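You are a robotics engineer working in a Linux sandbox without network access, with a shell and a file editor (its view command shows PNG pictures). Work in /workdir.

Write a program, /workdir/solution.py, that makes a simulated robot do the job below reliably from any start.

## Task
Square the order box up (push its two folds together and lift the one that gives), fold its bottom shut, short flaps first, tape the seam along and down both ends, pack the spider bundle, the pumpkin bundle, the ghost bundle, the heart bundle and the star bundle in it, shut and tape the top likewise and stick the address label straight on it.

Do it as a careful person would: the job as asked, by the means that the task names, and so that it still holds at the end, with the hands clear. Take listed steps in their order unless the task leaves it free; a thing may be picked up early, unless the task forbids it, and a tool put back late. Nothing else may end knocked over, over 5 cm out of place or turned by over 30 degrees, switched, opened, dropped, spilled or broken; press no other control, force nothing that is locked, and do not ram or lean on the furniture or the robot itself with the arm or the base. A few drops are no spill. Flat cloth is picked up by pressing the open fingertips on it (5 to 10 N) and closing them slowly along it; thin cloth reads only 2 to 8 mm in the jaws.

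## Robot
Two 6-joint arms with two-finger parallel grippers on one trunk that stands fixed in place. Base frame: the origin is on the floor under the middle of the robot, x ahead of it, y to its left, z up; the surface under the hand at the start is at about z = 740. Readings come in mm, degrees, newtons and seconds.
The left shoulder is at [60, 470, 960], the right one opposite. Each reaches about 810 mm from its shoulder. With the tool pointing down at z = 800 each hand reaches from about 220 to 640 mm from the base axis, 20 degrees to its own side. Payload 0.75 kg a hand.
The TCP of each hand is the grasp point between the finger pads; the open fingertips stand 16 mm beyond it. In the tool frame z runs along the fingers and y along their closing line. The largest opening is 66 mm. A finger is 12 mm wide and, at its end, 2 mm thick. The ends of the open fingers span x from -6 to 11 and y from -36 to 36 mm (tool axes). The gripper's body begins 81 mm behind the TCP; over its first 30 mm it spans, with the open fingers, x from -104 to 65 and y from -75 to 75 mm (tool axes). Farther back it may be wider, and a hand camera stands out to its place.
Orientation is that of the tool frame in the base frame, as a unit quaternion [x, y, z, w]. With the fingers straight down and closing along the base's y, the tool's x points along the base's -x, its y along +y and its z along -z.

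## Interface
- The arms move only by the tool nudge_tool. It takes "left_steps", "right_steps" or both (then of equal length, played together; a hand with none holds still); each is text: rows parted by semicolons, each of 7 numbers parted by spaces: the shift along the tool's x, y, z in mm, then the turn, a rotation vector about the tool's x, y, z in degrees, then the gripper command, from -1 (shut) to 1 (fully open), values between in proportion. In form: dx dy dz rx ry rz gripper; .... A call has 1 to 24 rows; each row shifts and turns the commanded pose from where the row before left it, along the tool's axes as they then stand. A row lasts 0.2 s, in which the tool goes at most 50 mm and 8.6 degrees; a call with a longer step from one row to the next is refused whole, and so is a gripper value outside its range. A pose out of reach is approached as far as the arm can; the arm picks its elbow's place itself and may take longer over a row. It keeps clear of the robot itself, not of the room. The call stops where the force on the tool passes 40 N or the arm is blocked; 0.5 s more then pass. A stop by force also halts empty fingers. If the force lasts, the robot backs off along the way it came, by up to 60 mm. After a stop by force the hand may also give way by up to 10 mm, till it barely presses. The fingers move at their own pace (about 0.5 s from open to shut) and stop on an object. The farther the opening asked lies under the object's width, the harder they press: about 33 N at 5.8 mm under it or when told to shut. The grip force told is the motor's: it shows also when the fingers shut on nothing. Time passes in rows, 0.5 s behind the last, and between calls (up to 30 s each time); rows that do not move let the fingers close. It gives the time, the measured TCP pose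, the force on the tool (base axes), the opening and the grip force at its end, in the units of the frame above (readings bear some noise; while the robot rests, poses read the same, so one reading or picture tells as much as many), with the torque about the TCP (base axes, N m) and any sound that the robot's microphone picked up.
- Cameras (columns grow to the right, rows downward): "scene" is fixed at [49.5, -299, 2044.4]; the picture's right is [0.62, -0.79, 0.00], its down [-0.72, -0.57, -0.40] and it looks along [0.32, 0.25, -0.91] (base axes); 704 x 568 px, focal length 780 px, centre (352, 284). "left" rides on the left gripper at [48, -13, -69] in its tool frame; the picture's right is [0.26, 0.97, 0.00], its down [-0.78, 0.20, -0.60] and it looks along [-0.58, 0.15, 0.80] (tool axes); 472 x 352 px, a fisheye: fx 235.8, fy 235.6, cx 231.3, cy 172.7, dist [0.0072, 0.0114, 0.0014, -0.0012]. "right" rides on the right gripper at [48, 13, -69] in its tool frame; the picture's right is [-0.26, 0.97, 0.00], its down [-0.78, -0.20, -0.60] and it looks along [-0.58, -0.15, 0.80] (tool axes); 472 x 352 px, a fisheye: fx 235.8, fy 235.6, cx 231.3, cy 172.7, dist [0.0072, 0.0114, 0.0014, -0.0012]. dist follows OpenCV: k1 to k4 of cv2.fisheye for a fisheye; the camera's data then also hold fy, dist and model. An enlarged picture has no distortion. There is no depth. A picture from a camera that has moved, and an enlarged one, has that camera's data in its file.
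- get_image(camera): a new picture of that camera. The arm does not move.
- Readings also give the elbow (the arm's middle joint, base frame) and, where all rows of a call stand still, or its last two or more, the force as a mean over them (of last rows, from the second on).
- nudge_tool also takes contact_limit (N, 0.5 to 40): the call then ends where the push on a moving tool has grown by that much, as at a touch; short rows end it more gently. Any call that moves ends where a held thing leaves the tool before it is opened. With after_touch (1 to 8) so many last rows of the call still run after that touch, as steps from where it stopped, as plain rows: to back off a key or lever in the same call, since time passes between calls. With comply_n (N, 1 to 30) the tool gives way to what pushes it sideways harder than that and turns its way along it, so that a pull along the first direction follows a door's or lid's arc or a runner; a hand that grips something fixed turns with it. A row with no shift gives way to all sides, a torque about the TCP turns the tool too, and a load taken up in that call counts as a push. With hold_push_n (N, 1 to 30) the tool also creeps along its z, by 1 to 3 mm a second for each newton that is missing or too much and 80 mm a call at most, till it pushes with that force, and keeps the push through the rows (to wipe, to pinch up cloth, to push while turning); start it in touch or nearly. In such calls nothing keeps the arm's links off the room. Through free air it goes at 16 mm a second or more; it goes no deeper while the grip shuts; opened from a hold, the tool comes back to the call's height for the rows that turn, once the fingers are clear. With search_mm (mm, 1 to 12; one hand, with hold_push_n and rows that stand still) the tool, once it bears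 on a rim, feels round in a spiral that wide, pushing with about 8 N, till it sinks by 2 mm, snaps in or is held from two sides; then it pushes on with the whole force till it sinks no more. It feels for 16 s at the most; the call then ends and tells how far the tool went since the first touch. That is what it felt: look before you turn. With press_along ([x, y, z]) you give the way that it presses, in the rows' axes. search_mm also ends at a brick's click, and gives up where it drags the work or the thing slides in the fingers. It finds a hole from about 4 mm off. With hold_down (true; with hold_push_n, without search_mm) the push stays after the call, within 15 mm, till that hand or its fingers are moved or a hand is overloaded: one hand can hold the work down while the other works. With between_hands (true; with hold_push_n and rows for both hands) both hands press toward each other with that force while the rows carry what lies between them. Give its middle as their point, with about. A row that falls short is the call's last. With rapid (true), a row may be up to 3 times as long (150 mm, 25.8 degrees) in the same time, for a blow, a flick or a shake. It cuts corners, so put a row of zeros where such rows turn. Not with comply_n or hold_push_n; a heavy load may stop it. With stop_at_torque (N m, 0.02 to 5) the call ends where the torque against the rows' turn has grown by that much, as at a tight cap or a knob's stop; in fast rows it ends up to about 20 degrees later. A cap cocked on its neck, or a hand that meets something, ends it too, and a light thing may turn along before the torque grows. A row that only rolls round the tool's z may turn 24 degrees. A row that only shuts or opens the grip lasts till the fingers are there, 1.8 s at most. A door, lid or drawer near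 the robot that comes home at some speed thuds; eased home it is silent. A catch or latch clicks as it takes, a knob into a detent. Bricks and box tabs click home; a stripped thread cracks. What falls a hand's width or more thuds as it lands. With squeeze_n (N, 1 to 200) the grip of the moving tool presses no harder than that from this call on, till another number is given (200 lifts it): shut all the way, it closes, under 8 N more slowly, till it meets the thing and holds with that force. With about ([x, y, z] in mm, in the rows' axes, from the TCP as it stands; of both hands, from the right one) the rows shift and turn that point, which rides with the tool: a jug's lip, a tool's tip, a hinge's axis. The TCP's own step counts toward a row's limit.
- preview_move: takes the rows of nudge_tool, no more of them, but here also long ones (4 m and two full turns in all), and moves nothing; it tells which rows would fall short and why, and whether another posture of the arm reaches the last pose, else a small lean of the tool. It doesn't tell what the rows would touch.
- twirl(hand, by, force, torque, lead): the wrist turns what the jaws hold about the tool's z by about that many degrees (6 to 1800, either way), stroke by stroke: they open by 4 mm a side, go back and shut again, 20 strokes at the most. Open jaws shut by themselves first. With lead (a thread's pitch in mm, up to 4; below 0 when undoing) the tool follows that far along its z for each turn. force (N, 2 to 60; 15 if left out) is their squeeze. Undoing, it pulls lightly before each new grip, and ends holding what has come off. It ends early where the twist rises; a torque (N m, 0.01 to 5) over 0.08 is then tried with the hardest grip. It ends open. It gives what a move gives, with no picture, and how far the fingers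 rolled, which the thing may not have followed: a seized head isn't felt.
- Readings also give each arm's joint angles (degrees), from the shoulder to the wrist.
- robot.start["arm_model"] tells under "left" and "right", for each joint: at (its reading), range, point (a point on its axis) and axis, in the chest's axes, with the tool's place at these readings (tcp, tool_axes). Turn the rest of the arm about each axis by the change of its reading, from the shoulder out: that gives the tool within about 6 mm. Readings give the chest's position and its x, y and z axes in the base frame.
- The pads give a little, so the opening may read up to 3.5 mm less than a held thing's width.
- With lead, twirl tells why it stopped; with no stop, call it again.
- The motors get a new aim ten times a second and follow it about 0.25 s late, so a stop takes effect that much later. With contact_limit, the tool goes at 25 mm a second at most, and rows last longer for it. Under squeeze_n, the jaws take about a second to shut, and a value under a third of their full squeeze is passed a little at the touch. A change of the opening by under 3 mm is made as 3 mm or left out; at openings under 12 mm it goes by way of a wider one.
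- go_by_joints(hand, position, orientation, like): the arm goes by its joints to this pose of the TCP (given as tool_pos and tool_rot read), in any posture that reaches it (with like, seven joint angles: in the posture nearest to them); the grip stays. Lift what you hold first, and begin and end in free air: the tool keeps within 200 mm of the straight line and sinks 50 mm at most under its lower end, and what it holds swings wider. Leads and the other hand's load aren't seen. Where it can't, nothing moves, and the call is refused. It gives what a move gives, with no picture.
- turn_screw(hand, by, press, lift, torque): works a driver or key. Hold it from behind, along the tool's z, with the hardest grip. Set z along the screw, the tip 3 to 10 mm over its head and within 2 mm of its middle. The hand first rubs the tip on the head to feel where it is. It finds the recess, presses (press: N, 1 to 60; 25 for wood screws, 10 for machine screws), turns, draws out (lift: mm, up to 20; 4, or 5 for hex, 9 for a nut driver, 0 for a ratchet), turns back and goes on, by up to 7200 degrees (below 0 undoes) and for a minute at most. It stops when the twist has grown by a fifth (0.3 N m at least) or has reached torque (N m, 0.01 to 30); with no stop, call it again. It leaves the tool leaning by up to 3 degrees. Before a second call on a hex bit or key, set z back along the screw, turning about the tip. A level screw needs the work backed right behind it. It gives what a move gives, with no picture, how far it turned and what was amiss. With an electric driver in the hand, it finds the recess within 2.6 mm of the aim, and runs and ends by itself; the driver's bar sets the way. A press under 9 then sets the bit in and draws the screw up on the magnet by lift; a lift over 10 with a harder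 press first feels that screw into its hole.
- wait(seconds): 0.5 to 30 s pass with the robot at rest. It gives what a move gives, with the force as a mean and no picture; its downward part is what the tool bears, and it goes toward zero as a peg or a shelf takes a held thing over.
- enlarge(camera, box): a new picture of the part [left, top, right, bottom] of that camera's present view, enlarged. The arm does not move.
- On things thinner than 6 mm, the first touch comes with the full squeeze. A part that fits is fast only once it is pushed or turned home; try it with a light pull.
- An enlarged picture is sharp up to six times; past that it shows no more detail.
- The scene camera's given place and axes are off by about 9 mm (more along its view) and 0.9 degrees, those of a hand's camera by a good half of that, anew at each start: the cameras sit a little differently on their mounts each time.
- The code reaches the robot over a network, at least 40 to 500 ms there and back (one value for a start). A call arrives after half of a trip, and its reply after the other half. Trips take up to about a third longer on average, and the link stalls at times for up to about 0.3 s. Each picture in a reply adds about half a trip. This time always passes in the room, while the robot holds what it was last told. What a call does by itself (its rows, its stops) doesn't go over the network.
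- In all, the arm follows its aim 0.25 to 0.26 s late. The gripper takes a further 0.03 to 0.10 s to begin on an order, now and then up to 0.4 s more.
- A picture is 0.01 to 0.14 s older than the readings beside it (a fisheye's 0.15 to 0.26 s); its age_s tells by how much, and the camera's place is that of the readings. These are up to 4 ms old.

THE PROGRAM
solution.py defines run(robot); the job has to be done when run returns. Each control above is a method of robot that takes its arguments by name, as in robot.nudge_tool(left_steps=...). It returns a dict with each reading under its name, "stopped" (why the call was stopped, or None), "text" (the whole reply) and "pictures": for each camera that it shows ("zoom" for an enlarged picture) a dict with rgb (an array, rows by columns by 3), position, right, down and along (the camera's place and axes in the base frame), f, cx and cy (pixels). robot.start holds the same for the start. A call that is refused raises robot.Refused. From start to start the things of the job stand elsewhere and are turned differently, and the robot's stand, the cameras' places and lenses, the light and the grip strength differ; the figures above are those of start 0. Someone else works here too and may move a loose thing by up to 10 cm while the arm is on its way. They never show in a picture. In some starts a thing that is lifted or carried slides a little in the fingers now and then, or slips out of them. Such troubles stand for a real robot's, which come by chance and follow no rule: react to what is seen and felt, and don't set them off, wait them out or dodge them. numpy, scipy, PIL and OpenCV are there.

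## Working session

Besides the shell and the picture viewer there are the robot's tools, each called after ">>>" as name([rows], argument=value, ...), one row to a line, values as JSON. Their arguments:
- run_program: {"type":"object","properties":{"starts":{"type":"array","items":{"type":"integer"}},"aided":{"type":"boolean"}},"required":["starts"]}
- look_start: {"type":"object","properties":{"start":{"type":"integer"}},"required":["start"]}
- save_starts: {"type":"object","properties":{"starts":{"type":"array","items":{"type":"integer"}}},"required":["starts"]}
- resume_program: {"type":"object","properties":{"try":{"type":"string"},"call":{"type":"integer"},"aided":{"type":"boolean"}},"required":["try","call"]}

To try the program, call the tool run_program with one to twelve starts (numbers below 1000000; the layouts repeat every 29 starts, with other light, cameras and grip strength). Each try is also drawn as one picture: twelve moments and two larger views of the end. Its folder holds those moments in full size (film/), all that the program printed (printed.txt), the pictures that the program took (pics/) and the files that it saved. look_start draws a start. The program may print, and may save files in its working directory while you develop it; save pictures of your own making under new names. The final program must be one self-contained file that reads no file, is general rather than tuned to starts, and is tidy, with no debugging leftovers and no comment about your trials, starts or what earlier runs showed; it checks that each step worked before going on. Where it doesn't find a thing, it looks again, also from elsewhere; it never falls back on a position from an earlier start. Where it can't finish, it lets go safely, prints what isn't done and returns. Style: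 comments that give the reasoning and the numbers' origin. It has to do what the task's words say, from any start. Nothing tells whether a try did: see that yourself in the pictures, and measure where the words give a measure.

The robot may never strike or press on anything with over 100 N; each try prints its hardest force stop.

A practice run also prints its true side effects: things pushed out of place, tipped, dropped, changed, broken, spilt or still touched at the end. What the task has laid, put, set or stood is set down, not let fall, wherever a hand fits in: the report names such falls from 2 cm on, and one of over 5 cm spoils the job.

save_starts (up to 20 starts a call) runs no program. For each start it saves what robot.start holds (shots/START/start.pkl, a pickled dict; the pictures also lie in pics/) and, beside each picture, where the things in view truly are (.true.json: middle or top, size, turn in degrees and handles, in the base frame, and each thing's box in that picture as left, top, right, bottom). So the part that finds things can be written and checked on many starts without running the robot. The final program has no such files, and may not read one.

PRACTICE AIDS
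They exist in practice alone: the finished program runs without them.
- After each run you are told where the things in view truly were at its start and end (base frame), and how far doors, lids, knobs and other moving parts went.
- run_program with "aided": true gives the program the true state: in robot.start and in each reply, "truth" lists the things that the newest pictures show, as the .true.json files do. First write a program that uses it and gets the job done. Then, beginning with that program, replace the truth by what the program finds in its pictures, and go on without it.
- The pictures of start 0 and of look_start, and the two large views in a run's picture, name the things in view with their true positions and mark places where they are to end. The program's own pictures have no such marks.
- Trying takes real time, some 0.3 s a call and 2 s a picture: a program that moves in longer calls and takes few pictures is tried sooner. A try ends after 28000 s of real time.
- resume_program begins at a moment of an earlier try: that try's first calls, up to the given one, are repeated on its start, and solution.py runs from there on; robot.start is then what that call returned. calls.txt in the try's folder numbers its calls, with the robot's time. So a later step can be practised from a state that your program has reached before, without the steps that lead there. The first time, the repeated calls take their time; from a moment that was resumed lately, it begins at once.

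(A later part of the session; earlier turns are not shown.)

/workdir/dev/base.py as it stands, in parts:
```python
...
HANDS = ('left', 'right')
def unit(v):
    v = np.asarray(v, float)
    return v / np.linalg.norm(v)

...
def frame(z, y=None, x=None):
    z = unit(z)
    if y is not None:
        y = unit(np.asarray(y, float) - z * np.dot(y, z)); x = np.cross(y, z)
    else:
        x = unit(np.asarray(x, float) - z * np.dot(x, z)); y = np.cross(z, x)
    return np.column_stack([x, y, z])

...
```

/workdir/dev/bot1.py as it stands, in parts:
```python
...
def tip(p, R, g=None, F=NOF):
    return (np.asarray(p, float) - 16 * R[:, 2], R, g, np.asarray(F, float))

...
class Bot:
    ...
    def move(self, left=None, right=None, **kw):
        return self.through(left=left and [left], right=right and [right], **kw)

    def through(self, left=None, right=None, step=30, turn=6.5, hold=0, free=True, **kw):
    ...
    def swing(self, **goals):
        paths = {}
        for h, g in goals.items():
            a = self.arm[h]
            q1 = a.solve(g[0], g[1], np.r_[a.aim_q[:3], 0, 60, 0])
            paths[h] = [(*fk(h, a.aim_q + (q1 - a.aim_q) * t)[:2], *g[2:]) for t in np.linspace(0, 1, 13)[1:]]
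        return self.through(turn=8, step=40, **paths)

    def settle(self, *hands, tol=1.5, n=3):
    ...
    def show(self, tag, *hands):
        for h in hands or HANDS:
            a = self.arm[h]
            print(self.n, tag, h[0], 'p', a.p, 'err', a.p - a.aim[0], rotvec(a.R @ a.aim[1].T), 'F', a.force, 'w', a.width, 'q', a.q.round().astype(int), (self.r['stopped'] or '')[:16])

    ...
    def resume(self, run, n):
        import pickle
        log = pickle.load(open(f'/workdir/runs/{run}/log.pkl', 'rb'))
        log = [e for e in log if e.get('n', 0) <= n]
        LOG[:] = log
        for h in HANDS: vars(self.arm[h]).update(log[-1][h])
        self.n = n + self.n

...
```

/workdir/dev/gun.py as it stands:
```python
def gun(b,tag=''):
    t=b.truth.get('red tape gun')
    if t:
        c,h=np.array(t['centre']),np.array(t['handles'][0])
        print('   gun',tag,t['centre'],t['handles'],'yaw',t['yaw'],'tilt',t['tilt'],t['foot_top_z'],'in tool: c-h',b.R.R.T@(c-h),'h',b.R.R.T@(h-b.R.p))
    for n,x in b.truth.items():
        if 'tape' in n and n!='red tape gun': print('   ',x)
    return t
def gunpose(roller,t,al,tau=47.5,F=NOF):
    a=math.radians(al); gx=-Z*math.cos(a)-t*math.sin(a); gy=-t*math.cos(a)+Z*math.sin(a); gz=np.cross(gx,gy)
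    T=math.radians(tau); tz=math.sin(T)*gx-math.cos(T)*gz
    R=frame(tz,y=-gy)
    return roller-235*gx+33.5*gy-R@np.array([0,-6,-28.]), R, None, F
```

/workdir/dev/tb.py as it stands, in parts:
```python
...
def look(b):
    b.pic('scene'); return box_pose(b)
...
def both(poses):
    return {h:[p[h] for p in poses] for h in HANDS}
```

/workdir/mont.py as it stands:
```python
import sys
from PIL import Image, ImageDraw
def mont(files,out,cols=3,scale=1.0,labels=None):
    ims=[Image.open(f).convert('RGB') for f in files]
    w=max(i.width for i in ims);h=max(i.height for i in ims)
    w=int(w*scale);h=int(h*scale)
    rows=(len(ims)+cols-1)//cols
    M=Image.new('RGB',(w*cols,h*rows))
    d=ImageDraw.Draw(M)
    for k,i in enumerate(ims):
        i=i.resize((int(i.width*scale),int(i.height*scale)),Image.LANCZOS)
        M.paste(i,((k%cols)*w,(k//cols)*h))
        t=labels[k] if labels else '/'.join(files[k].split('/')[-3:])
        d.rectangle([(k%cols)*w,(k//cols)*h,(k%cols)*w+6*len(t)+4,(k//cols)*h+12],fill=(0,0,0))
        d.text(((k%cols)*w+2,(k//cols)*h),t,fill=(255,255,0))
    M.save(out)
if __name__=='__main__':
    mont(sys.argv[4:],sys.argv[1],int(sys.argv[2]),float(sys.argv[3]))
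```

>>> resume_program(try="012_start2", call=44, aided=true)

```text
start 2: the program ran to its end; ended at 100 s after 21 calls; force stops 0; side effects: none; picture: runs/022_start2/film.png
truly, at the start (base frame, mm): order box middle [449.0, -92.0, 742.0], turned -102.0 degrees; spider bundle middle [346.0, 327.0, 769.0], turned 8.0 degrees; order box inside top [410.0, -84.0, 818.0], turned -102.0 degrees; pumpkin bundle middle [311.0, 230.0, 769.0], turned 8.0 degrees; ghost bundle middle [404.0, 242.0, 769.0], turned 8.0 degrees; heart bundle middle [323.0, 136.0, 769.0], turned 8.0 degrees; star bundle middle [417.0, 148.0, 769.0], turned 8.0 degrees; address label middle [649.0, -312.0, 815.0], turned -86.0 degrees; order picking board middle [358.0, 233.0, 747.0], turned 8.0 degrees; order box front bottom flap middle [367.0, -75.0, 742.0], turned to 0.0 degrees (shut 90.0, open 0.0); order box left bottom flap middle [377.0, -42.0, 748.0], turned to 0.0 degrees (shut 90.0, open 0.0); order box back bottom flap middle [336.0, -222.0, 751.0], turned to 0.0 degrees (shut 90.0, open 0.0); order box left wall middle [456.0, -58.0, 748.0], turned to 2.0 degrees (shut 90.0, open 0.0); dust cap middle [535.0, 360.0, 760.0], turned -90.0 degrees; order box back wall middle [418.0, -239.0, 751.0], turned to 178.0 degrees (shut 90.0, open 0.0); spacer ring middle [535.0, 430.0, 764.0], turned -90.0 degrees
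truly, at the end (base frame, mm): order box middle [322.0, -143.0, 861.0], turned -51.0 degrees; spider bundle middle [346.0, 327.0, 769.0], turned 8.0 degrees; order box inside top [381.0, -94.0, 901.0], turned -51.0 degrees; pumpkin bundle middle [311.0, 230.0, 769.0], turned 8.0 degrees; ghost bundle middle [404.0, 242.0, 769.0], turned 8.0 degrees; heart bundle middle [323.0, 136.0, 769.0], turned 8.0 degrees; star bundle middle [417.0, 148.0, 769.0], turned 8.0 degrees; address label middle [649.0, -312.0, 815.0], turned -86.0 degrees; order box back bottom flap middle [455.0, -67.0, 945.0], turned to 0.8 degrees (shut 90.0, open 0.0); order box right bottom flap middle [459.0, -191.0, 941.0], turned to 0.0 degrees (shut 90.0, open 0.0); order box back wall middle [455.0, -66.0, 861.0], turned to 100.0 degrees (shut 90.0, open 0.0); order box front bottom flap middle [322.0, -143.0, 945.0], turned to 0.1 degrees (shut 90.0, open 0.0); order box left bottom flap middle [318.0, -18.0, 941.0], turned to 0.6 degrees (shut 90.0, open 0.0); order box right wall middle [460.0, -191.0, 861.0], turned to 80.0 degrees (shut 90.0, open 0.0); order picking board middle [358.0, 233.0, 747.0], turned 8.0 degrees; order box left wall middle [318.0, -18.0, 861.0], turned to 80.0 degrees (shut 90.0, open 0.0)
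truly, parts that move: order box front bottom flap turns from 90 (shut) to 0 (open) degrees: 0 at the start, 0 to 0.1 on the way, 0.1 at the end; order box left bottom flap turns from 90 (shut) to 0 (open) degrees: 0 at the start, 0 to 0.6 on the way, 0.6 at the end; order box back bottom flap turns from 90 (shut) to 0 (open) degrees: 0 at the start, -5 to 5.1 on the way, 0.8 at the end; order box left wall turns from 90 (shut) to 0 (open) degrees: 2 at the start, 2 to 84.1 on the way, 80 at the end; order box back wall turns from 90 (shut) to 0 (open) degrees: 178 at the start, 95.9 to 178 on the way, 100 at the end; order box right wall turns from 90 (shut) to 0 (open) degrees: 83.7 at the start, 79.9 to 84.1 on the way, 80 at the end; order box back top flap turns from 90 (shut) to 0 (open) degrees: 0 at the start, 0 to 0 on the way, 0 at the end; order box right bottom flap turns from 90 (shut) to 0 (open) degrees: -0 at the start, -0 to -0 on the way, 0 at the end
    box c [ 452.  -120.8  819.3] yaw -103.7 w [ 97.2 -23.7  -0.1] res 6.1 bb=-0 bt=0 b=96 fb=0 l=84 rb=-0 rt=-0 r=84
48 pre r p [301.2 -83.7 909.3] err [ 0.4  0.3 -0.1] [-0.2 -0.2 -0.1] F [-0.3  0.1  1.3] w 53.2 q [ 83  37  99 -77  86  46] 
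51 grip r p [350.7 -95.  901.3] err [1.3 0.8 1.9] [ 0.3 -0.8  0.4] F [-2.3  1.   7.9] w 3.6 q [ 77  37 100 -83  81  48] 
    box c [ 453.1 -120.4  818.3] yaw -103.7 w [ 97.1 -23.8   0. ] res 5.7 bb=-5 bt=0 b=96 fb=0 lb=1 l=84 rb=-0 r=84
54 lift r p [350.5 -96.9 935.5] err [ 1.1 -1.1 -3.1] [-0.4  0.4  0.3] F [-0.4 -1.3 -4. ] w 2.4 q [ 76  32 101 -81  82  42] 
    box c [ 438.4 -118.3  839.1] yaw -103.7 w [ 95.7 -23.1 -17.3] res 7.1 bb=-3 bt=0 b=98 fb=0 lb=1 l=82 rb=-0 r=82
56 half r p [ 397.3 -126.9 1046.1] err [-0.7  0.7  1.3] [-0.4 -0.2  0.1] F [ 0.1  1.6 -3.2] w 2.4 q [ 59   4 100 -46  52 -19] 
    box c [ 413.3 -118.6  919.3] yaw -81.4 w [ 69.7  13.6 -70.4] res 7.2 bb=-0 bt=0 b=98 fb=0 lb=1 l=82 rb=-0 r=82
58 turned r p [ 459.7  -79.7 1009.5] err [ 1.  -0.6  3.7] [ 0.5 -0.4  0. ] F [-6.6 -6.3 -3.8] w 2.4 q [ 45  38  42  -1  91 -83] 
    box c [ 401.6 -107.5  902.2] yaw -53.0 w [  7.6  14.9 -98.6] res 5.6 bb=-1 bt=0 b=98 fb=0 lb=1 l=82 rb=-0 r=82
60 down r p [460.  -79.9 964.2] err [ 1.3 -0.8 -1.6] [-0.   0.1 -0.1] F [6.1 6.4 3.5] w 2.4 q [ 45  38  52  -1  83 -83] 
    box c [ 393.9 -112.1  867.6] yaw -53.8 w [ -2.9   5.  -99.8] res 7.6 bb=5 bt=0 b=100 fb=0 lb=1 l=80 rb=-0 r=80
    box c [ 389.2 -105.3  860.6] yaw -54.1 w [   0.5   -0.7 -100. ] res 7.4 bb=1 bt=0 b=100 fb=0 lb=1 l=80 rb=0 r=80
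64 off r p [ 452.5  -85.5 1005.4] err [ 2.1  0.1 -5.4] [-0.4  0.3 -0.4] F [ 2.  -0.6 -1.8] w 52.2 q [ 45  34  51  -1  86 -83] 
    box c [ 388.6 -104.5  860.5] yaw -53.7 w [   0.1    0.  -100. ] res 7.0 bb=1 b=100 fb=0 lb=1 l=80 rb=0 r=80
```

```bash
cd /workdir
cat > dev/t2.py <<'EOF'
def flap(b,name):
    t=b.truth['order box %s flap'%name]; p=np.array(t['pivot'],float); a=unit(t['axis'])
    return p,np.cross(a,Z)
def main(robot):
    b=Bot(robot); b.resume('022_start2',65)
    c,R=look(b)
    for n,t in b.truth.items():
        if 'flap' in n: print(t)
    f={'left':flap(b,'left bottom'),'right':flap(b,'right bottom')}
    def pose(a,lift=0,r=60,tilt=33):
        out={}
        for h,(p,n) in f.items():
            A=math.radians(a); d=n*math.sin(A)+Z*math.cos(A); m=-n*math.cos(A)+Z*math.sin(A)
            T=math.radians(tilt)
            out[h]=tip(p+r*d+(7+lift)*m,frame(n*math.sin(T)-Z*math.cos(T),x=-n),-1)
        return out
    b.move(right=(b.R.p+30*Z,b.R.aim[1]))
    b.swing(**{h:(g[0]+70*Z,)+g[1:3] for h,g in pose(0,25).items()})
    b.move(**pose(0,15)); b.settle(*HANDS); b.show('pre')
    a0=0
    for a1 in (30,60,90,120):
        b.through(**both([pose(a) for a in range(a0,a1+1,10)]),step=6,free=False); b.show('at %d'%a1); look(b)
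        a0=max(a1-70,-10)
        b.through(**both([pose(a) for a in range(a1,a0-1,-10)]),step=8,free=False); b.show('back %d'%a0); look(b)
EOF
cat dev/base.py dev/bot1.py dev/gun.py dev/tb.py dev/t2.py > solution.py
```

```text
(no output)
```

>>> resume_program(try="022_start2", call=65, aided=true)

```text
start 2: the program ran to its end; ended at 141 s after 21 calls; force stops 0; side effects: order carton front bottom is still touched; picture: runs/023_start2/film.png
truly, at the start (base frame, mm): order box middle [449.0, -92.0, 742.0], turned -102.0 degrees; spider bundle middle [346.0, 327.0, 769.0], turned 8.0 degrees; order box inside top [410.0, -84.0, 818.0], turned -102.0 degrees; pumpkin bundle middle [311.0, 230.0, 769.0], turned 8.0 degrees; ghost bundle middle [404.0, 242.0, 769.0], turned 8.0 degrees; heart bundle middle [323.0, 136.0, 769.0], turned 8.0 degrees; star bundle middle [417.0, 148.0, 769.0], turned 8.0 degrees; address label middle [649.0, -312.0, 815.0], turned -86.0 degrees; order picking board middle [358.0, 233.0, 747.0], turned 8.0 degrees; order box front bottom flap middle [367.0, -75.0, 742.0], turned to 0.0 degrees (shut 90.0, open 0.0); order box left bottom flap middle [377.0, -42.0, 748.0], turned to 0.0 degrees (shut 90.0, open 0.0); order box back bottom flap middle [336.0, -222.0, 751.0], turned to 0.0 degrees (shut 90.0, open 0.0); order box left wall middle [456.0, -58.0, 748.0], turned to 2.0 degrees (shut 90.0, open 0.0); dust cap middle [535.0, 360.0, 760.0], turned -90.0 degrees; order box back wall middle [418.0, -239.0, 751.0], turned to 178.0 degrees (shut 90.0, open 0.0); spacer ring middle [535.0, 430.0, 764.0], turned -90.0 degrees
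truly, at the end (base frame, mm): order box middle [353.0, -213.0, 872.0], turned 29.0 degrees; spider bundle middle [346.0, 327.0, 769.0], turned 8.0 degrees; order box inside top [312.0, -145.0, 905.0], turned 29.0 degrees; pumpkin bundle middle [311.0, 230.0, 769.0], turned 8.0 degrees; ghost bundle middle [404.0, 242.0, 769.0], turned 8.0 degrees; heart bundle middle [323.0, 136.0, 769.0], turned 8.0 degrees; star bundle middle [417.0, 148.0, 769.0], turned 8.0 degrees; address label middle [649.0, -312.0, 815.0], turned -86.0 degrees; order box back bottom flap middle [365.0, -60.0, 955.0], turned to 0.4 degrees (shut 90.0, open 0.0); order box right bottom flap middle [452.0, -84.0, 964.0], turned to -0.5 degrees (shut 90.0, open 0.0); order box back wall middle [376.0, -62.0, 872.0], turned to 128.0 degrees (shut 90.0, open 0.0); order box right wall middle [462.0, -85.0, 884.0], turned to 52.0 degrees (shut 90.0, open 0.0); order box front bottom flap middle [341.0, -211.0, 955.0], turned to 0.7 degrees (shut 90.0, open 0.0); order box left bottom flap middle [257.0, -188.0, 939.0], turned to 1.2 degrees (shut 90.0, open 0.0); order box back top flap middle [388.0, -64.0, 789.0], turned to 0.4 degrees (shut 90.0, open 0.0); order box right top flap middle [473.0, -87.0, 805.0], turned to -0.0 degrees (shut 90.0, open 0.0)
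truly, parts that move: order box front bottom flap turns from 90 (shut) to 0 (open) degrees: 0 at the start, -0.7 to 0.7 on the way, 0.7 at the end; order box left bottom flap turns from 90 (shut) to 0 (open) degrees: 0 at the start, 0 to 4.5 on the way, 1.2 at the end; order box back bottom flap turns from 90 (shut) to 0 (open) degrees: 0 at the start, -5 to 5.1 on the way, 0.4 at the end; order box left wall turns from 90 (shut) to 0 (open) degrees: 2 at the start, 2 to 84.1 on the way, 36.5 at the end; order box back wall turns from 90 (shut) to 0 (open) degrees: 178 at the start, 95.9 to 178 on the way, 128 at the end; order box right wall turns from 90 (shut) to 0 (open) degrees: 83.7 at the start, 26.8 to 84.1 on the way, 52 at the end; order box back top flap turns from 90 (shut) to 0 (open) degrees: 0 at the start, -0.6 to 0.4 on the way, 0.4 at the end; order box right bottom flap turns from 90 (shut) to 0 (open) degrees: -0 at the start, -0.5 to 4.6 on the way, -0.5 at the end
2 38  3] 
73 back -10 r p [ 470.5 -212.4  975.6] err [-1.3  1.3  1.3] [ 0.4 -0.7  0. ] F [-5.4 -2.  -1.5] w 0.0 q [  19   28   72   33   86 -104] 
    box c [ 392.9 -104.4  861. ] yaw -32.0 w [  -1.8   -2.5 -100. ] res 21.4 bb=-1 b=120 fb=-1 lb=1 lt=0 l=60 rb=2 r=60
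75 at 60 l p [335.9 -52.3 950.6] err [-1.6  0.3 -1.9] [ 0.  -0.1 -0.1] F [-3.3  6.  -0.1] w 0.0 q [63 28 78 -2 42  3] 
75 at 60 r p [ 439.3 -158.5  954.6] err [-0.2 -2.1  2.1] [ 0.1 -0.2 -0.3] F [ 2.7 -1.1  4.2] w 0.0 q [  27   28   77   34   79 -100] 
    box c [ 393.5 -110.8  861.2] yaw -20.2 w [ -1.2  -7.6 -99.7] res 40.0 bb=-1 b=147 fb=-0 lb=2 lt=0 l=33 rb=2 r=33
77 back -10 l p [304.1   4.7 969.1] err [-1.1  0.  -5.2] [ 0.4  0.3 -0.2] F [ 3.5 -5.5  0. ] w 0.0 q [63 15 94 -2 39  3] 
77 back -10 r p [ 470.9 -213.   975.5] err [-0.9  0.7  1.2] [-0.1 -0.3  0.1] F [-6.1 -1.8 -1.3] w 0.0 q [  19   28   71   32   87 -104] 
    box c [ 408.6 -130.   861. ] yaw -17.6 w [  1.1   3.1 -99.9] res 26.3 bb=-1 b=122 fb=-0 lb=1 l=58 rb=1 rt=-0 r=58
79 at 90 l p [341.  -63.8 923.6] err [-2.2 -1.1  0.2] [ 0.  -0.1 -0.1] F [ 0.1 -0.3  3.5] w 0.0 q [63 32 76 -2 39  3] 
79 at 90 r p [ 434.2 -147.6  926.4] err [ 0.4 -1.3  3. ] [ 0.3 -0.4 -0.3] F [ 2.  -0.5  2.5] w 0.0 q [  28   29   80   35   74 -102] 
    box c [ 387.7 -112.4  861.3] yaw -13.9 w [ -0.2  -9.3 -99.6] res 46.8 bb=-0 b=153 fb=0 lb=1 lt=0 l=27 rb=1 r=27
81 back 20 l p [319.  -24.1 968.2] err [-1.6 -1.5 -7. ] [ 0.8  0.2 -0.3] F [ 3.  -6.1 -0.9] w 0.0 q [63 21 85 -2 42  3] 
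81 back 20 r p [ 455.2 -186.3  973.4] err [-1.2  0.1 -1.8] [-0.  -0.   0.2] F [-1.6 -0.3 -2.7] w 0.0 q [  23   28   73   33   84 -102] 
    box c [ 396.3 -119.1  866.5] yaw -12.7 w [  5.5   0.2 -99.8] res 31.0 bb=-0 b=127 fb=0 lb=1 l=53 rb=1 rt=-0 r=53
83 at 120 l p [345.8 -65.2 917.8] err [ 4.9 -6.5 25.3] [-2.9 -2.   0.4] F [ 1.6 -0.7 20.9] w 0.0 q [62 31 79 -3 33  4] 
83 at 120 r p [ 434.6 -148.3  911. ] err [-1.5  2.  18.5] [ 1.7 -0.2  0. ] F [-5.5 -7.1 24.4] w 0.0 q [  27   30   82   36   72 -105] 
    box c [ 371.3 -124.7  861.1] yaw 7.5 w [  6.7  -4.5 -99.7] res 49.0 bb=0 bt=-1 b=144 fb=1 lb=1 l=36 rb=-0 r=36
85 back 50 l p [332.6 -48.  950.5] err [-1.5 -1.5 -9.8] [ 0.5  0.2 -0.3] F [ 3.  -6.5 -0.6] w 0.0 q [63 27 79 -1 42  2] 
85 back 50 r p [ 442.1 -163.6  956.8] err [-0.8 -1.1 -3.5] [-0.3  0.5 -0.3] F [ 0.2  0.5 -3.1] w 0.0 q [  26   28   76   33   81 -100] 
    box c [ 365.9 -131.2  870.8] yaw 13.8 w [ 15.5   1.8 -98.8] res 31.0 bb=0 bt=0 b=128 fb=1 lb=1 rb=-0 rt=-0 r=52
```

```bash
cd /workdir && head -16 runs/023_start2/printed.txt | cut -c1-260; python3 mont.py v/a.png 4 0.7 $(ls runs/023_start2/pics/0*.png | tail -8)
```

```text
    box c [ 388.6 -104.5  860.5] yaw -53.7 w [   0.1    0.  -100. ] res 7.0 bb=1 b=100 fb=0 lb=1 l=80 rb=0 r=80
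{'name': 'order box back bottom flap', 'centre': [455.0, -67.0, 945.0], 'handles': [[477.0, -94.0, 975.0]], 'moves': 'turns', 'axis': [0.64, -0.77, 0.0], 'pivot': [455.0, -66.0, 907.0], 'now': 0.8, 'shut_open': [90.0, 0.0]}
{'name': 'order box right bottom flap', 'centre': [459.0, -191.0, 941.0], 'handles': [[439.0, -203.0, 971.0]], 'moves': 'turns', 'axis': [-0.87, -0.49, 0.0], 'pivot': [459.0, -191.0, 903.0], 'now': 0.0, 'shut_open': [90.0, 0.0]}
{'name': 'order box front bottom flap', 'centre': [322.0, -143.0, 945.0], 'handles': [[299.0, -115.0, 975.0]], 'moves': 'turns', 'axis': [-0.64, 0.77, 0.0], 'pivot': [322.0, -143.0, 907.0], 'now': 0.1, 'shut_open': [90.0, 0.0]}
{'name': 'order box left bottom flap', 'centre': [318.0, -18.0, 941.0], 'handles': [[339.0, -7.0, 971.0]], 'moves': 'turns', 'axis': [0.87, 0.49, 0.0], 'pivot': [318.0, -18.0, 903.0], 'now': 0.6, 'shut_open': [90.0, 0.0]}
70 pre l p [303.2   9.7 976.5] err [0.3 0.9 0.1] [-0.1  0.1 -0.2] F [-0.4 -1.   2.3] w 0.0 q [62 13 95 -1 39  2] 
70 pre r p [ 474.  -218.   976.6] err [-0.1 -0.2  0.2] [-0.1  0.  -0.1] F [2.1 0.3 1.4] w 0.0 q [  19   29   71   32   88 -104] 
71 at 30 l p [324.6 -30.7 970.4] err [-0.9  0.6 -1.5] [ 0.  -0.1 -0.1] F [-3.8  6.6 -1.1] w 0.0 q [63 22 83 -2 42  3] 
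71 at 30 r p [ 451.3 -179.9  969. ] err [-0.2 -2.2 -2.9] [-0.2  0.6  0. ] F [ 6.6  1.4 -0.5] w 0.0 q [  24   28   74   33   84 -101] 
    box c [ 394. -106.  861.] yaw -31.9 w [ -2.   -3.6 -99.9] res 27.1 bb=-1 b=128 fb=-1 lb=4 lt=0 l=52 rb=5 r=52
73 back -10 l p [304.    4.5 969.6] err [-1.2 -0.2 -4.7] [ 0.4 -0.  -0.1] F [ 3.  -5.8 -1.1] w 0.0 q [63 15 94 -2 38  3] 
73 back -10 r p [ 470.5 -212.4  975.6] err [-1.3  1.3  1.3] [ 0.4 -0.7  0. ] F [-5.4 -2.  -1.5] w 0.0 q [  19   28   72   33   86 -104] 
    box c [ 392.9 -104.4  861. ] yaw -32.0 w [  -1.8   -2.5 -100. ] res 21.4 bb=-1 b=120 fb=-1 lb=1 lt=0 l=60 rb=2 r=60
75 at 60 l p [335.9 -52.3 950.6] err [-1.6  0.3 -1.9] [ 0.  -0.1 -0.1] F [-3.3  6.  -0.1] w 0.0 q [63 28 78 -2 42  3] 
75 at 60 r p [ 439.3 -158.5  954.6] err [-0.2 -2.1  2.1] [ 0.1 -0.2 -0.3] F [ 2.7 -1.1  4.2] w 0.0 q [  27   28   77   34   79 -100] 
    box c [ 393.5 -110.8  861.2] yaw -20.2 w [ -1.2  -7.6 -99.7] res 40.0 bb=-1 b=147 fb=-0 lb=2 lt=0 l=33 rb=2 r=33
```

View /workdir/v/a.png

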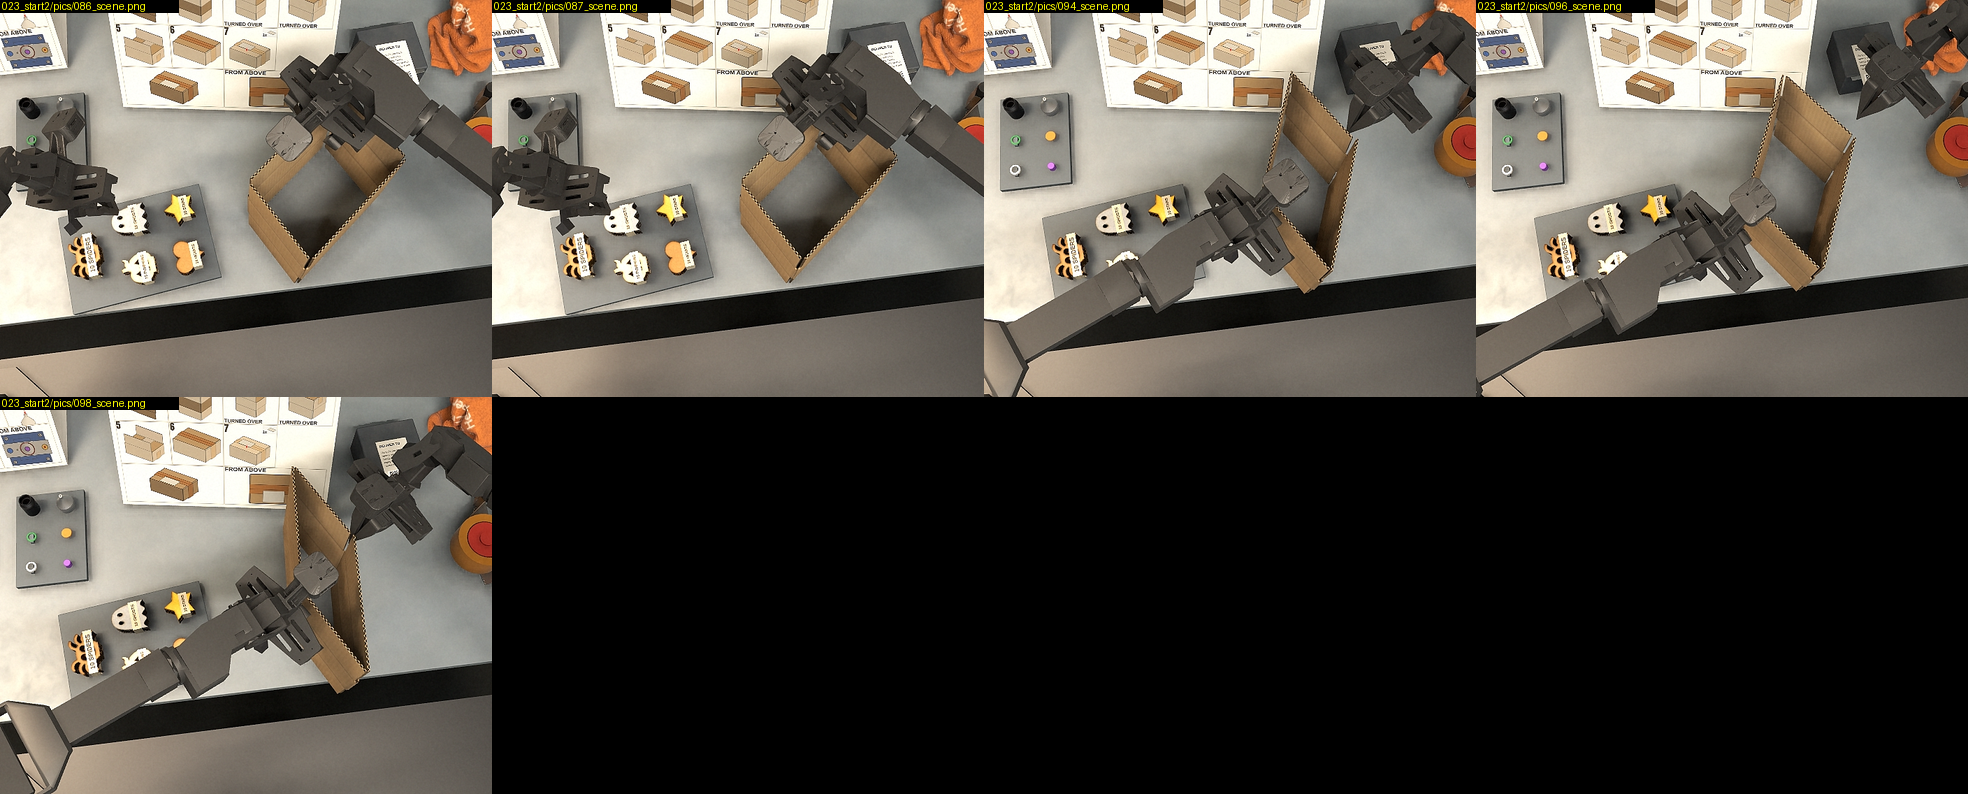

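```bash
cd /workdir && cat runs/010_start2/solution.py | sed -n '/^def main/,$p'; cat runs/011_start2/solution.py | sed -n '/^def main/,$p'; cut -c1-200 runs/010_start2/printed.txt runs/011_start2/printed.txt runs/012_start2/printed.txt
```

```text
def main(robot):
    b=Bot(robot)
    c,u,v=box_truth(robot)
    def RLf(t): return rot(v,-t)@frame(-Z,y=-u)
    def RRf(t): return rot(v,t)@frame(-Z,y=-u)
    RL,RR=RLf(30),RRf(26)
    L=c-110*u; Rr=c+260*u
    b.move(left=tip(L-15*u+90*Z,RL,-1),right=tip(Rr+15*u+90*Z,RR,-1)); b.show('above')
    b.move(left=tip(L-15*u+15*Z,RL),right=tip(Rr+15*u+15*Z,RR)); b.show('above')
    b.move(left=tip(L-15*u,RL,F=-8*Z),right=tip(Rr+15*u,RR,F=-8*Z),free=False,step=5); b.show('touch')
    zl=b.L.p[2]-b.L.aim[0][2]; zr=b.R.p[2]-b.R.aim[0][2]
    for hl,hr in ((1.3,6.5),(0.5,5),(2.5,8),(1.3,3.5)):
        L=c-110*u+(zl+hl)*Z; Rr=c+260*u+(zr+hr)*Z
        b.move(left=tip(L-12*u+5*Z,RL),right=tip(Rr+12*u+5*Z,RR),step=5)
        b.move(left=tip(L-7*u,RL),right=tip(Rr+7*u,RR),step=4); b.settle('left','right',tol=0.7)
        b.move(left=tip(L,RL,F=4*u),right=tip(Rr,RR,F=-4*u),step=3,free=False); b.show('contact')
        b.move(left=tip(L,RL,F=28*u),right=tip(Rr,RR,F=-28*u),step=3,free=False); b.show('load')
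        b.pic('left',[150,40,380,200]); b.pic('right',[100,40,330,200]); 
        b.move(left=tip(L,RL,F=28*u),right=tip(Rr+25*Z,RR,F=-28*u),step=4,free=False); b.show('lift')
        b.pic('scene'); b.parts('%s %s'%(hl,hr))
        if b.truth.get('order box left wall',{'now':2})['now']>4: break
        b.move(left=tip(L,RL,F=4*u),right=tip(Rr,RR,F=-4*u),step=4,free=False)
        b.move(left=tip(L-12*u+5*Z,RL),right=tip(Rr+12*u+5*Z,RR),step=5)
        b.pic('scene'); c,u,v=box_now(b)
def main(robot):
    b=Bot(robot); b.resume('010_start2',14)
    b.pic('scene'); c,u,v=box_now(b)
    RL=b.L.aim[1]; RR=b.R.aim[1]
    L=b.L.p+16*b.L.R[:,2]; 
    def arc(th): 
        t=math.radians(th); return c+(110+150*math.cos(t))*u+(3.5+150*math.sin(t))*Z
    for th in (20,30,45,60,70):
        t=math.radians(th)
        d=unit(arc(th)-L)
        b.move(left=tip(L,RL,F=5*u),right=tip(arc(th),RR,F=-5*d),step=6,free=False); b.show('arc %d'%th)
        b.pic('scene'); b.parts()
    b.move(right=(b.R.aim[0]+70*u+20*Z,RR),step=8)
    b.pic('scene'); b.parts()
    b.take(robot.wait(seconds=10))
    b.pic('scene'); b.parts()
1 above l p [475.1  40.5 839.9] err [-1.7  2.7 -4. ] [ 0.5  0.1 -0.2] F [-6.8  4.1  0.9] w 0.0 q [37 49 60 31 61 13] 
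1 above r p [ 388.6 -367.9  844.5] err [-1.9  0.3  0.1] [-0.5 -0.2  0.2] F [0.4 0.9 2.2] w 0.0 q [  3   9 128  39  42 -14] 
2 above l p [475.7  39.1 767.3] err [-1.1  1.3 -1.6] [-0.2  0.4  0. ] F [-4.2  2.4  1.4] w 0.0 q [37 56 61 34 54  7] 
2 above r p [ 390.  -368.7  768.2] err [-0.5 -0.5 -1.2] [ 0.2  0.1 -0.1] F [1.3 0.4 1.5] w 0.0 q [  3  23 129  53  32 -32] 
3 touch l p [476.4  40.4 757. ] err [-0.4  2.6  3.1] [ 0.3  0.4 -0. ] F [-14.9  14.2  21. ] w 0.0 q [37 58 60 34 54  7] 
3 touch r p [ 389.4 -370.5  751.9] err [-1.1 -2.3 -2.5] [-0.3  0.2  0.2] F [-8.9 -4.1 12.3] w 0.0 q [  3  26 129  56  31 -36] 
9 contact l p [476.5  24.  760.1] err [2.8 0.9 1.8] [ 0.2 -0.4  0.3] F [-6.1 12.8  2.7] w 0.0 q [39 59 57 33 54 10] 
9 contact r p [ 393.9 -354.6  758.8] err [ 0.3 -1.1  0.4] [ 0.2  0.1 -0.6] F [-3.9 -7.6  2.9] w 0.0 q [  5  25 128  56  30 -32] 
10 load l p [490.1  29.9 762.4] err [16.4  6.8  4.1] [-0.3 -1.4  1.3] F [ 4.8 29.9  1.3] w 0.0 q [38 59 56 33 54  9] 
10 load r p [ 394.2 -345.5  763.5] err [0.6 8.  5.1] [1.9 1.2 0.3] F [ -7.6 -26.1   2.2] w 0.0 q [  6  25 127  55  33 -31] 
13 lift l p [492.1  30.  763.5] err [18.4  6.9  5.2] [-1.1 -1.1  2. ] F [ 4.2 26.3  0.6] w 0.0 q [37 59 56 34 54  9] 
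13 lift r p [ 389.9 -340.7  790. ] err [-3.7 12.8  6.6] [2.  1.3 1. ] F [ -1.4 -19.3  -0.1] w 0.0 q [  7  20 128  51  36 -25] 
    14 1.3 6.5 b=165.3; bt=0.0; l=14.7; lb=0.0; lt=0.0; order box [460.0, -86.0, 743.0] yaw -106.0 tilt 1; r=14.7; rb=-0.0; red tape gun [438.0, -473.0, 769.0] yaw 10.0 tilt 0
16 arc 20 l p [491.5  29.8 762.2] err [-1.2  0.1 -1.4] [ 0.2 -0.1  0. ] F [-6.4 10.4  0. ] w 0.0 q [37 61 52 32 58 10] 
16 arc 20 r p [ 388.8 -334.1  809.4] err [-0.6 -0.   0.2] [-0.   0.7 -0.3] F [ 0.4 -5.2 -2.9] w 0.0 q [  9  16 128  45  35 -16] 
    17  b=158.1; bt=0.0; fb=0.0; ft=0.0; l=21.9; lb=0.0; lt=0.0; order box [459.0, -86.0, 743.0] yaw -106.0 tilt 0; rb=-0.0
18 arc 30 l p [492.7  29.9 762.1] err [ 0.   0.2 -1.5] [ 0.  -0.1  0.1] F [-5.2  8.4  1.1] w 0.0 q [37 61 52 32 58 10] 
18 arc 30 r p [ 392.6 -322.6  834.2] err [0.2 0.9 1.3] [ 0.1  0.3 -0.4] F [-1.  -5.  -3.2] w 0.0 q [ 11  13 126  41  38  -9] 
    19  b=147.4; bb=0.0; bt=0.0; fb=0.0; l=32.6; lb=0.0; lt=0.0; order box [459.0, -86.0, 743.0] yaw -106.0 tilt 1; rb=-0.0
20 arc 45 l p [492.3  29.4 762.2] err [-0.4 -0.3 -1.4] [ 0.  -0.1  0.1] F [-4.   7.6 -0.1] w 0.0 q [37 61 52 32 58 10] 
20 arc 45 r p [ 399.7 -299.7  864.8] err [0.7 0.9 0.9] [-0.1  0.1 -0.3] F [-1.  -3.7 -2.1] w 0.0 q [ 15  10 122  36  41   1] 
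    21  b=131.8; bt=0.0; fb=0.0; l=48.2; lb=0.0; lt=0.0; order box [458.0, -88.0, 743.0] yaw -106.0 tilt 1; rb=-0.0; rt=-0.0
22 arc 60 l p [489.9  26.4 762.3] err [-2.8 -3.3 -1.3] [ 0.1 -0.  -0.1] F [-3.2  4.5 -0.1] w 0.0 q [38 61 52 32 58 10] 
22 arc 60 r p [ 407.4 -269.2  889.3] err [-0.1  1.5  1.5] [ 0.2 -0.  -0.1] F [-1.6 -3.  -1.8] w 0.0 q [ 19   9 117  33  44   9] 
    23  b=115.4; bt=0.0; l=64.6; lb=0.0; lt=0.0; order box [456.0, -91.0, 743.0] yaw -106.0 tilt 1; r=64.6; rb=-0.0; rt=-0.0
24 arc 70 l p [489.3  25.7 762.3] err [-3.4 -4.  -1.3] [-0.1  0.1 -0.3] F [-2.7  4.1 -0.5] w 0.0 q [38 61 52 32 58 10] 
24 arc 70 r p [ 412.8 -245.5  899.9] err [-1.3  2.4  1.1] [ 0.2  0.1 -0.3] F [-4.2 -3.7 -0.2] w 0.0 q [ 22  10 113  31  45  15] 
    25  b=105.0; bt=0.0; l=75.0; lb=0.0; lt=0.0; order box [455.0, -92.0, 744.0] yaw -106.0 tilt 1; r=75.0; rb=-0.0; rt=-0.0
    27  b=158.2; bb=0.0; bt=0.0; fb=-0.0; ft=0.0; l=21.8; lb=0.0; lt=0.0; order box [452.0, -96.0, 742.0] yaw -106.0 tilt 0
    29  b=158.2; bb=0.0; bt=0.0; fb=-0.0; ft=0.0; l=21.8; lb=0.0; lt=0.0; order box [452.0, -96.0, 742.0] yaw -106.0 tilt 0
[ 0.3 -3.6 -2.9]
27 press r p [ 412.8 -238.7  901.4] err [-1.8 -4.1 -3.2] [-0.3  0.7 -0.7] F [-1.1 -5.3  5.7] w 0.0 q [ 24  11 112  29  46  18] 
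    30  b=126.4; bb=0.0; bt=0.0; lb=0.4; order box [464.0, -45.0, 749.0] yaw -107.0 tilt 4; r=53.6; rb=-0.0; rt=-0.0
31 arc 90 r p [ 417.9 -208.5  898.1] err [-5.3 -3.9 -9.8] [-1.1  1.7 -0. ] F [-3.2 -3.4  0.1] w 0.0 q [ 27  14 107  27  47  23] 
    32  b=113.0; bb=0.0; bt=0.0; lb=3.0; order box [466.0, -42.0, 744.0] yaw -106.0 tilt 1; r=67.0; rb=-0.0; rt=-0.0
33 arc 120 r p [ 441.8 -125.6  903.1] err [-2.1  6.9 15.3] [ 1.6 -0.8 -0.3] F [-3.  -0.6 18.2] w 0.0 q [35 23 93 26 45 32] 
    34  b=78.5; bb=0.0; bt=0.0; lb=5.2; order box [466.0, -42.0, 742.0] yaw -106.0 tilt 0; r=101.5; rb=-0.0; rt=-0.0
35 arc 140 r p [453.6 -93.2 863. ] err [-1.3  0.9  8.7] [ 0.5  0.1 -0.4] F [-8.1 -8.  17.7] w 0.0 q [38 32 86 25 44 35] 
    36  b=45.0; bb=-0.5; bt=0.0; fb=0.1; l=135.0; order box [461.0, -86.0, 742.0] yaw -103.0 tilt 0; r=135.0; rb=-0.0; rt=-0.0
37 arc 110 r p [ 432.1 -156.3  891.2] err [-5.3 -1.  -7.6] [-0.8  1.4  0.2] F [3.8 4.2 1.3] w 0.0 q [33 21 98 26 47 29] 
    38  b=63.0; bb=-0.5; bt=0.0; fb=0.1; order box [454.0, -112.0, 742.0] yaw -103.0 tilt 0; r=117.0; rb=-0.0; rt=-0.0
39 arc 90 r p [ 418.4 -205.8  905.5] err [-4.8 -1.2 -2.4] [-0.3  0.5  0.2] F [5.8 1.6 5.3] w 0.0 q [ 28  13 107  28  46  22] 
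    40  b=83.3; bb=-0.5; bt=0.0; fb=0.1; order box [454.0, -112.0, 742.0] yaw -103.0 tilt 0; r=96.7; rb=-0.0; rt=-0.0
    42  b=96.2; bb=-0.5; bt=0.0; fb=0.1; l=83.8; order box [454.0, -112.0, 742.0] yaw -103.0 tilt 0; r=83.8; rb=-0.0
    44  b=96.3; bb=-0.5; bt=0.0; fb=0.1; l=83.7; order box [454.0, -112.0, 742.0] yaw -103.0 tilt 0; r=83.7; rb=-0.0
```

```bash
cd /workdir; ls; wc -l dev/*.py
```

```text
dev
mont.py
pics
runs
shots
solution.py
start0
v
   40 dev/an_ident.py
   66 dev/base.py
  135 dev/bot0.py
  236 dev/bot1.py
    1 dev/dry.py
   32 dev/e1.py
   20 dev/e2.py
   29 dev/e3.py
   16 dev/g1.py
   14 dev/g2.py
   13 dev/gun.py
   19 dev/p1.py
   17 dev/reach.py
   22 dev/t1.py
   24 dev/t2.py
   26 dev/tb.py
   12 dev/top.py
   21 dev/vis.py
  743 total
```

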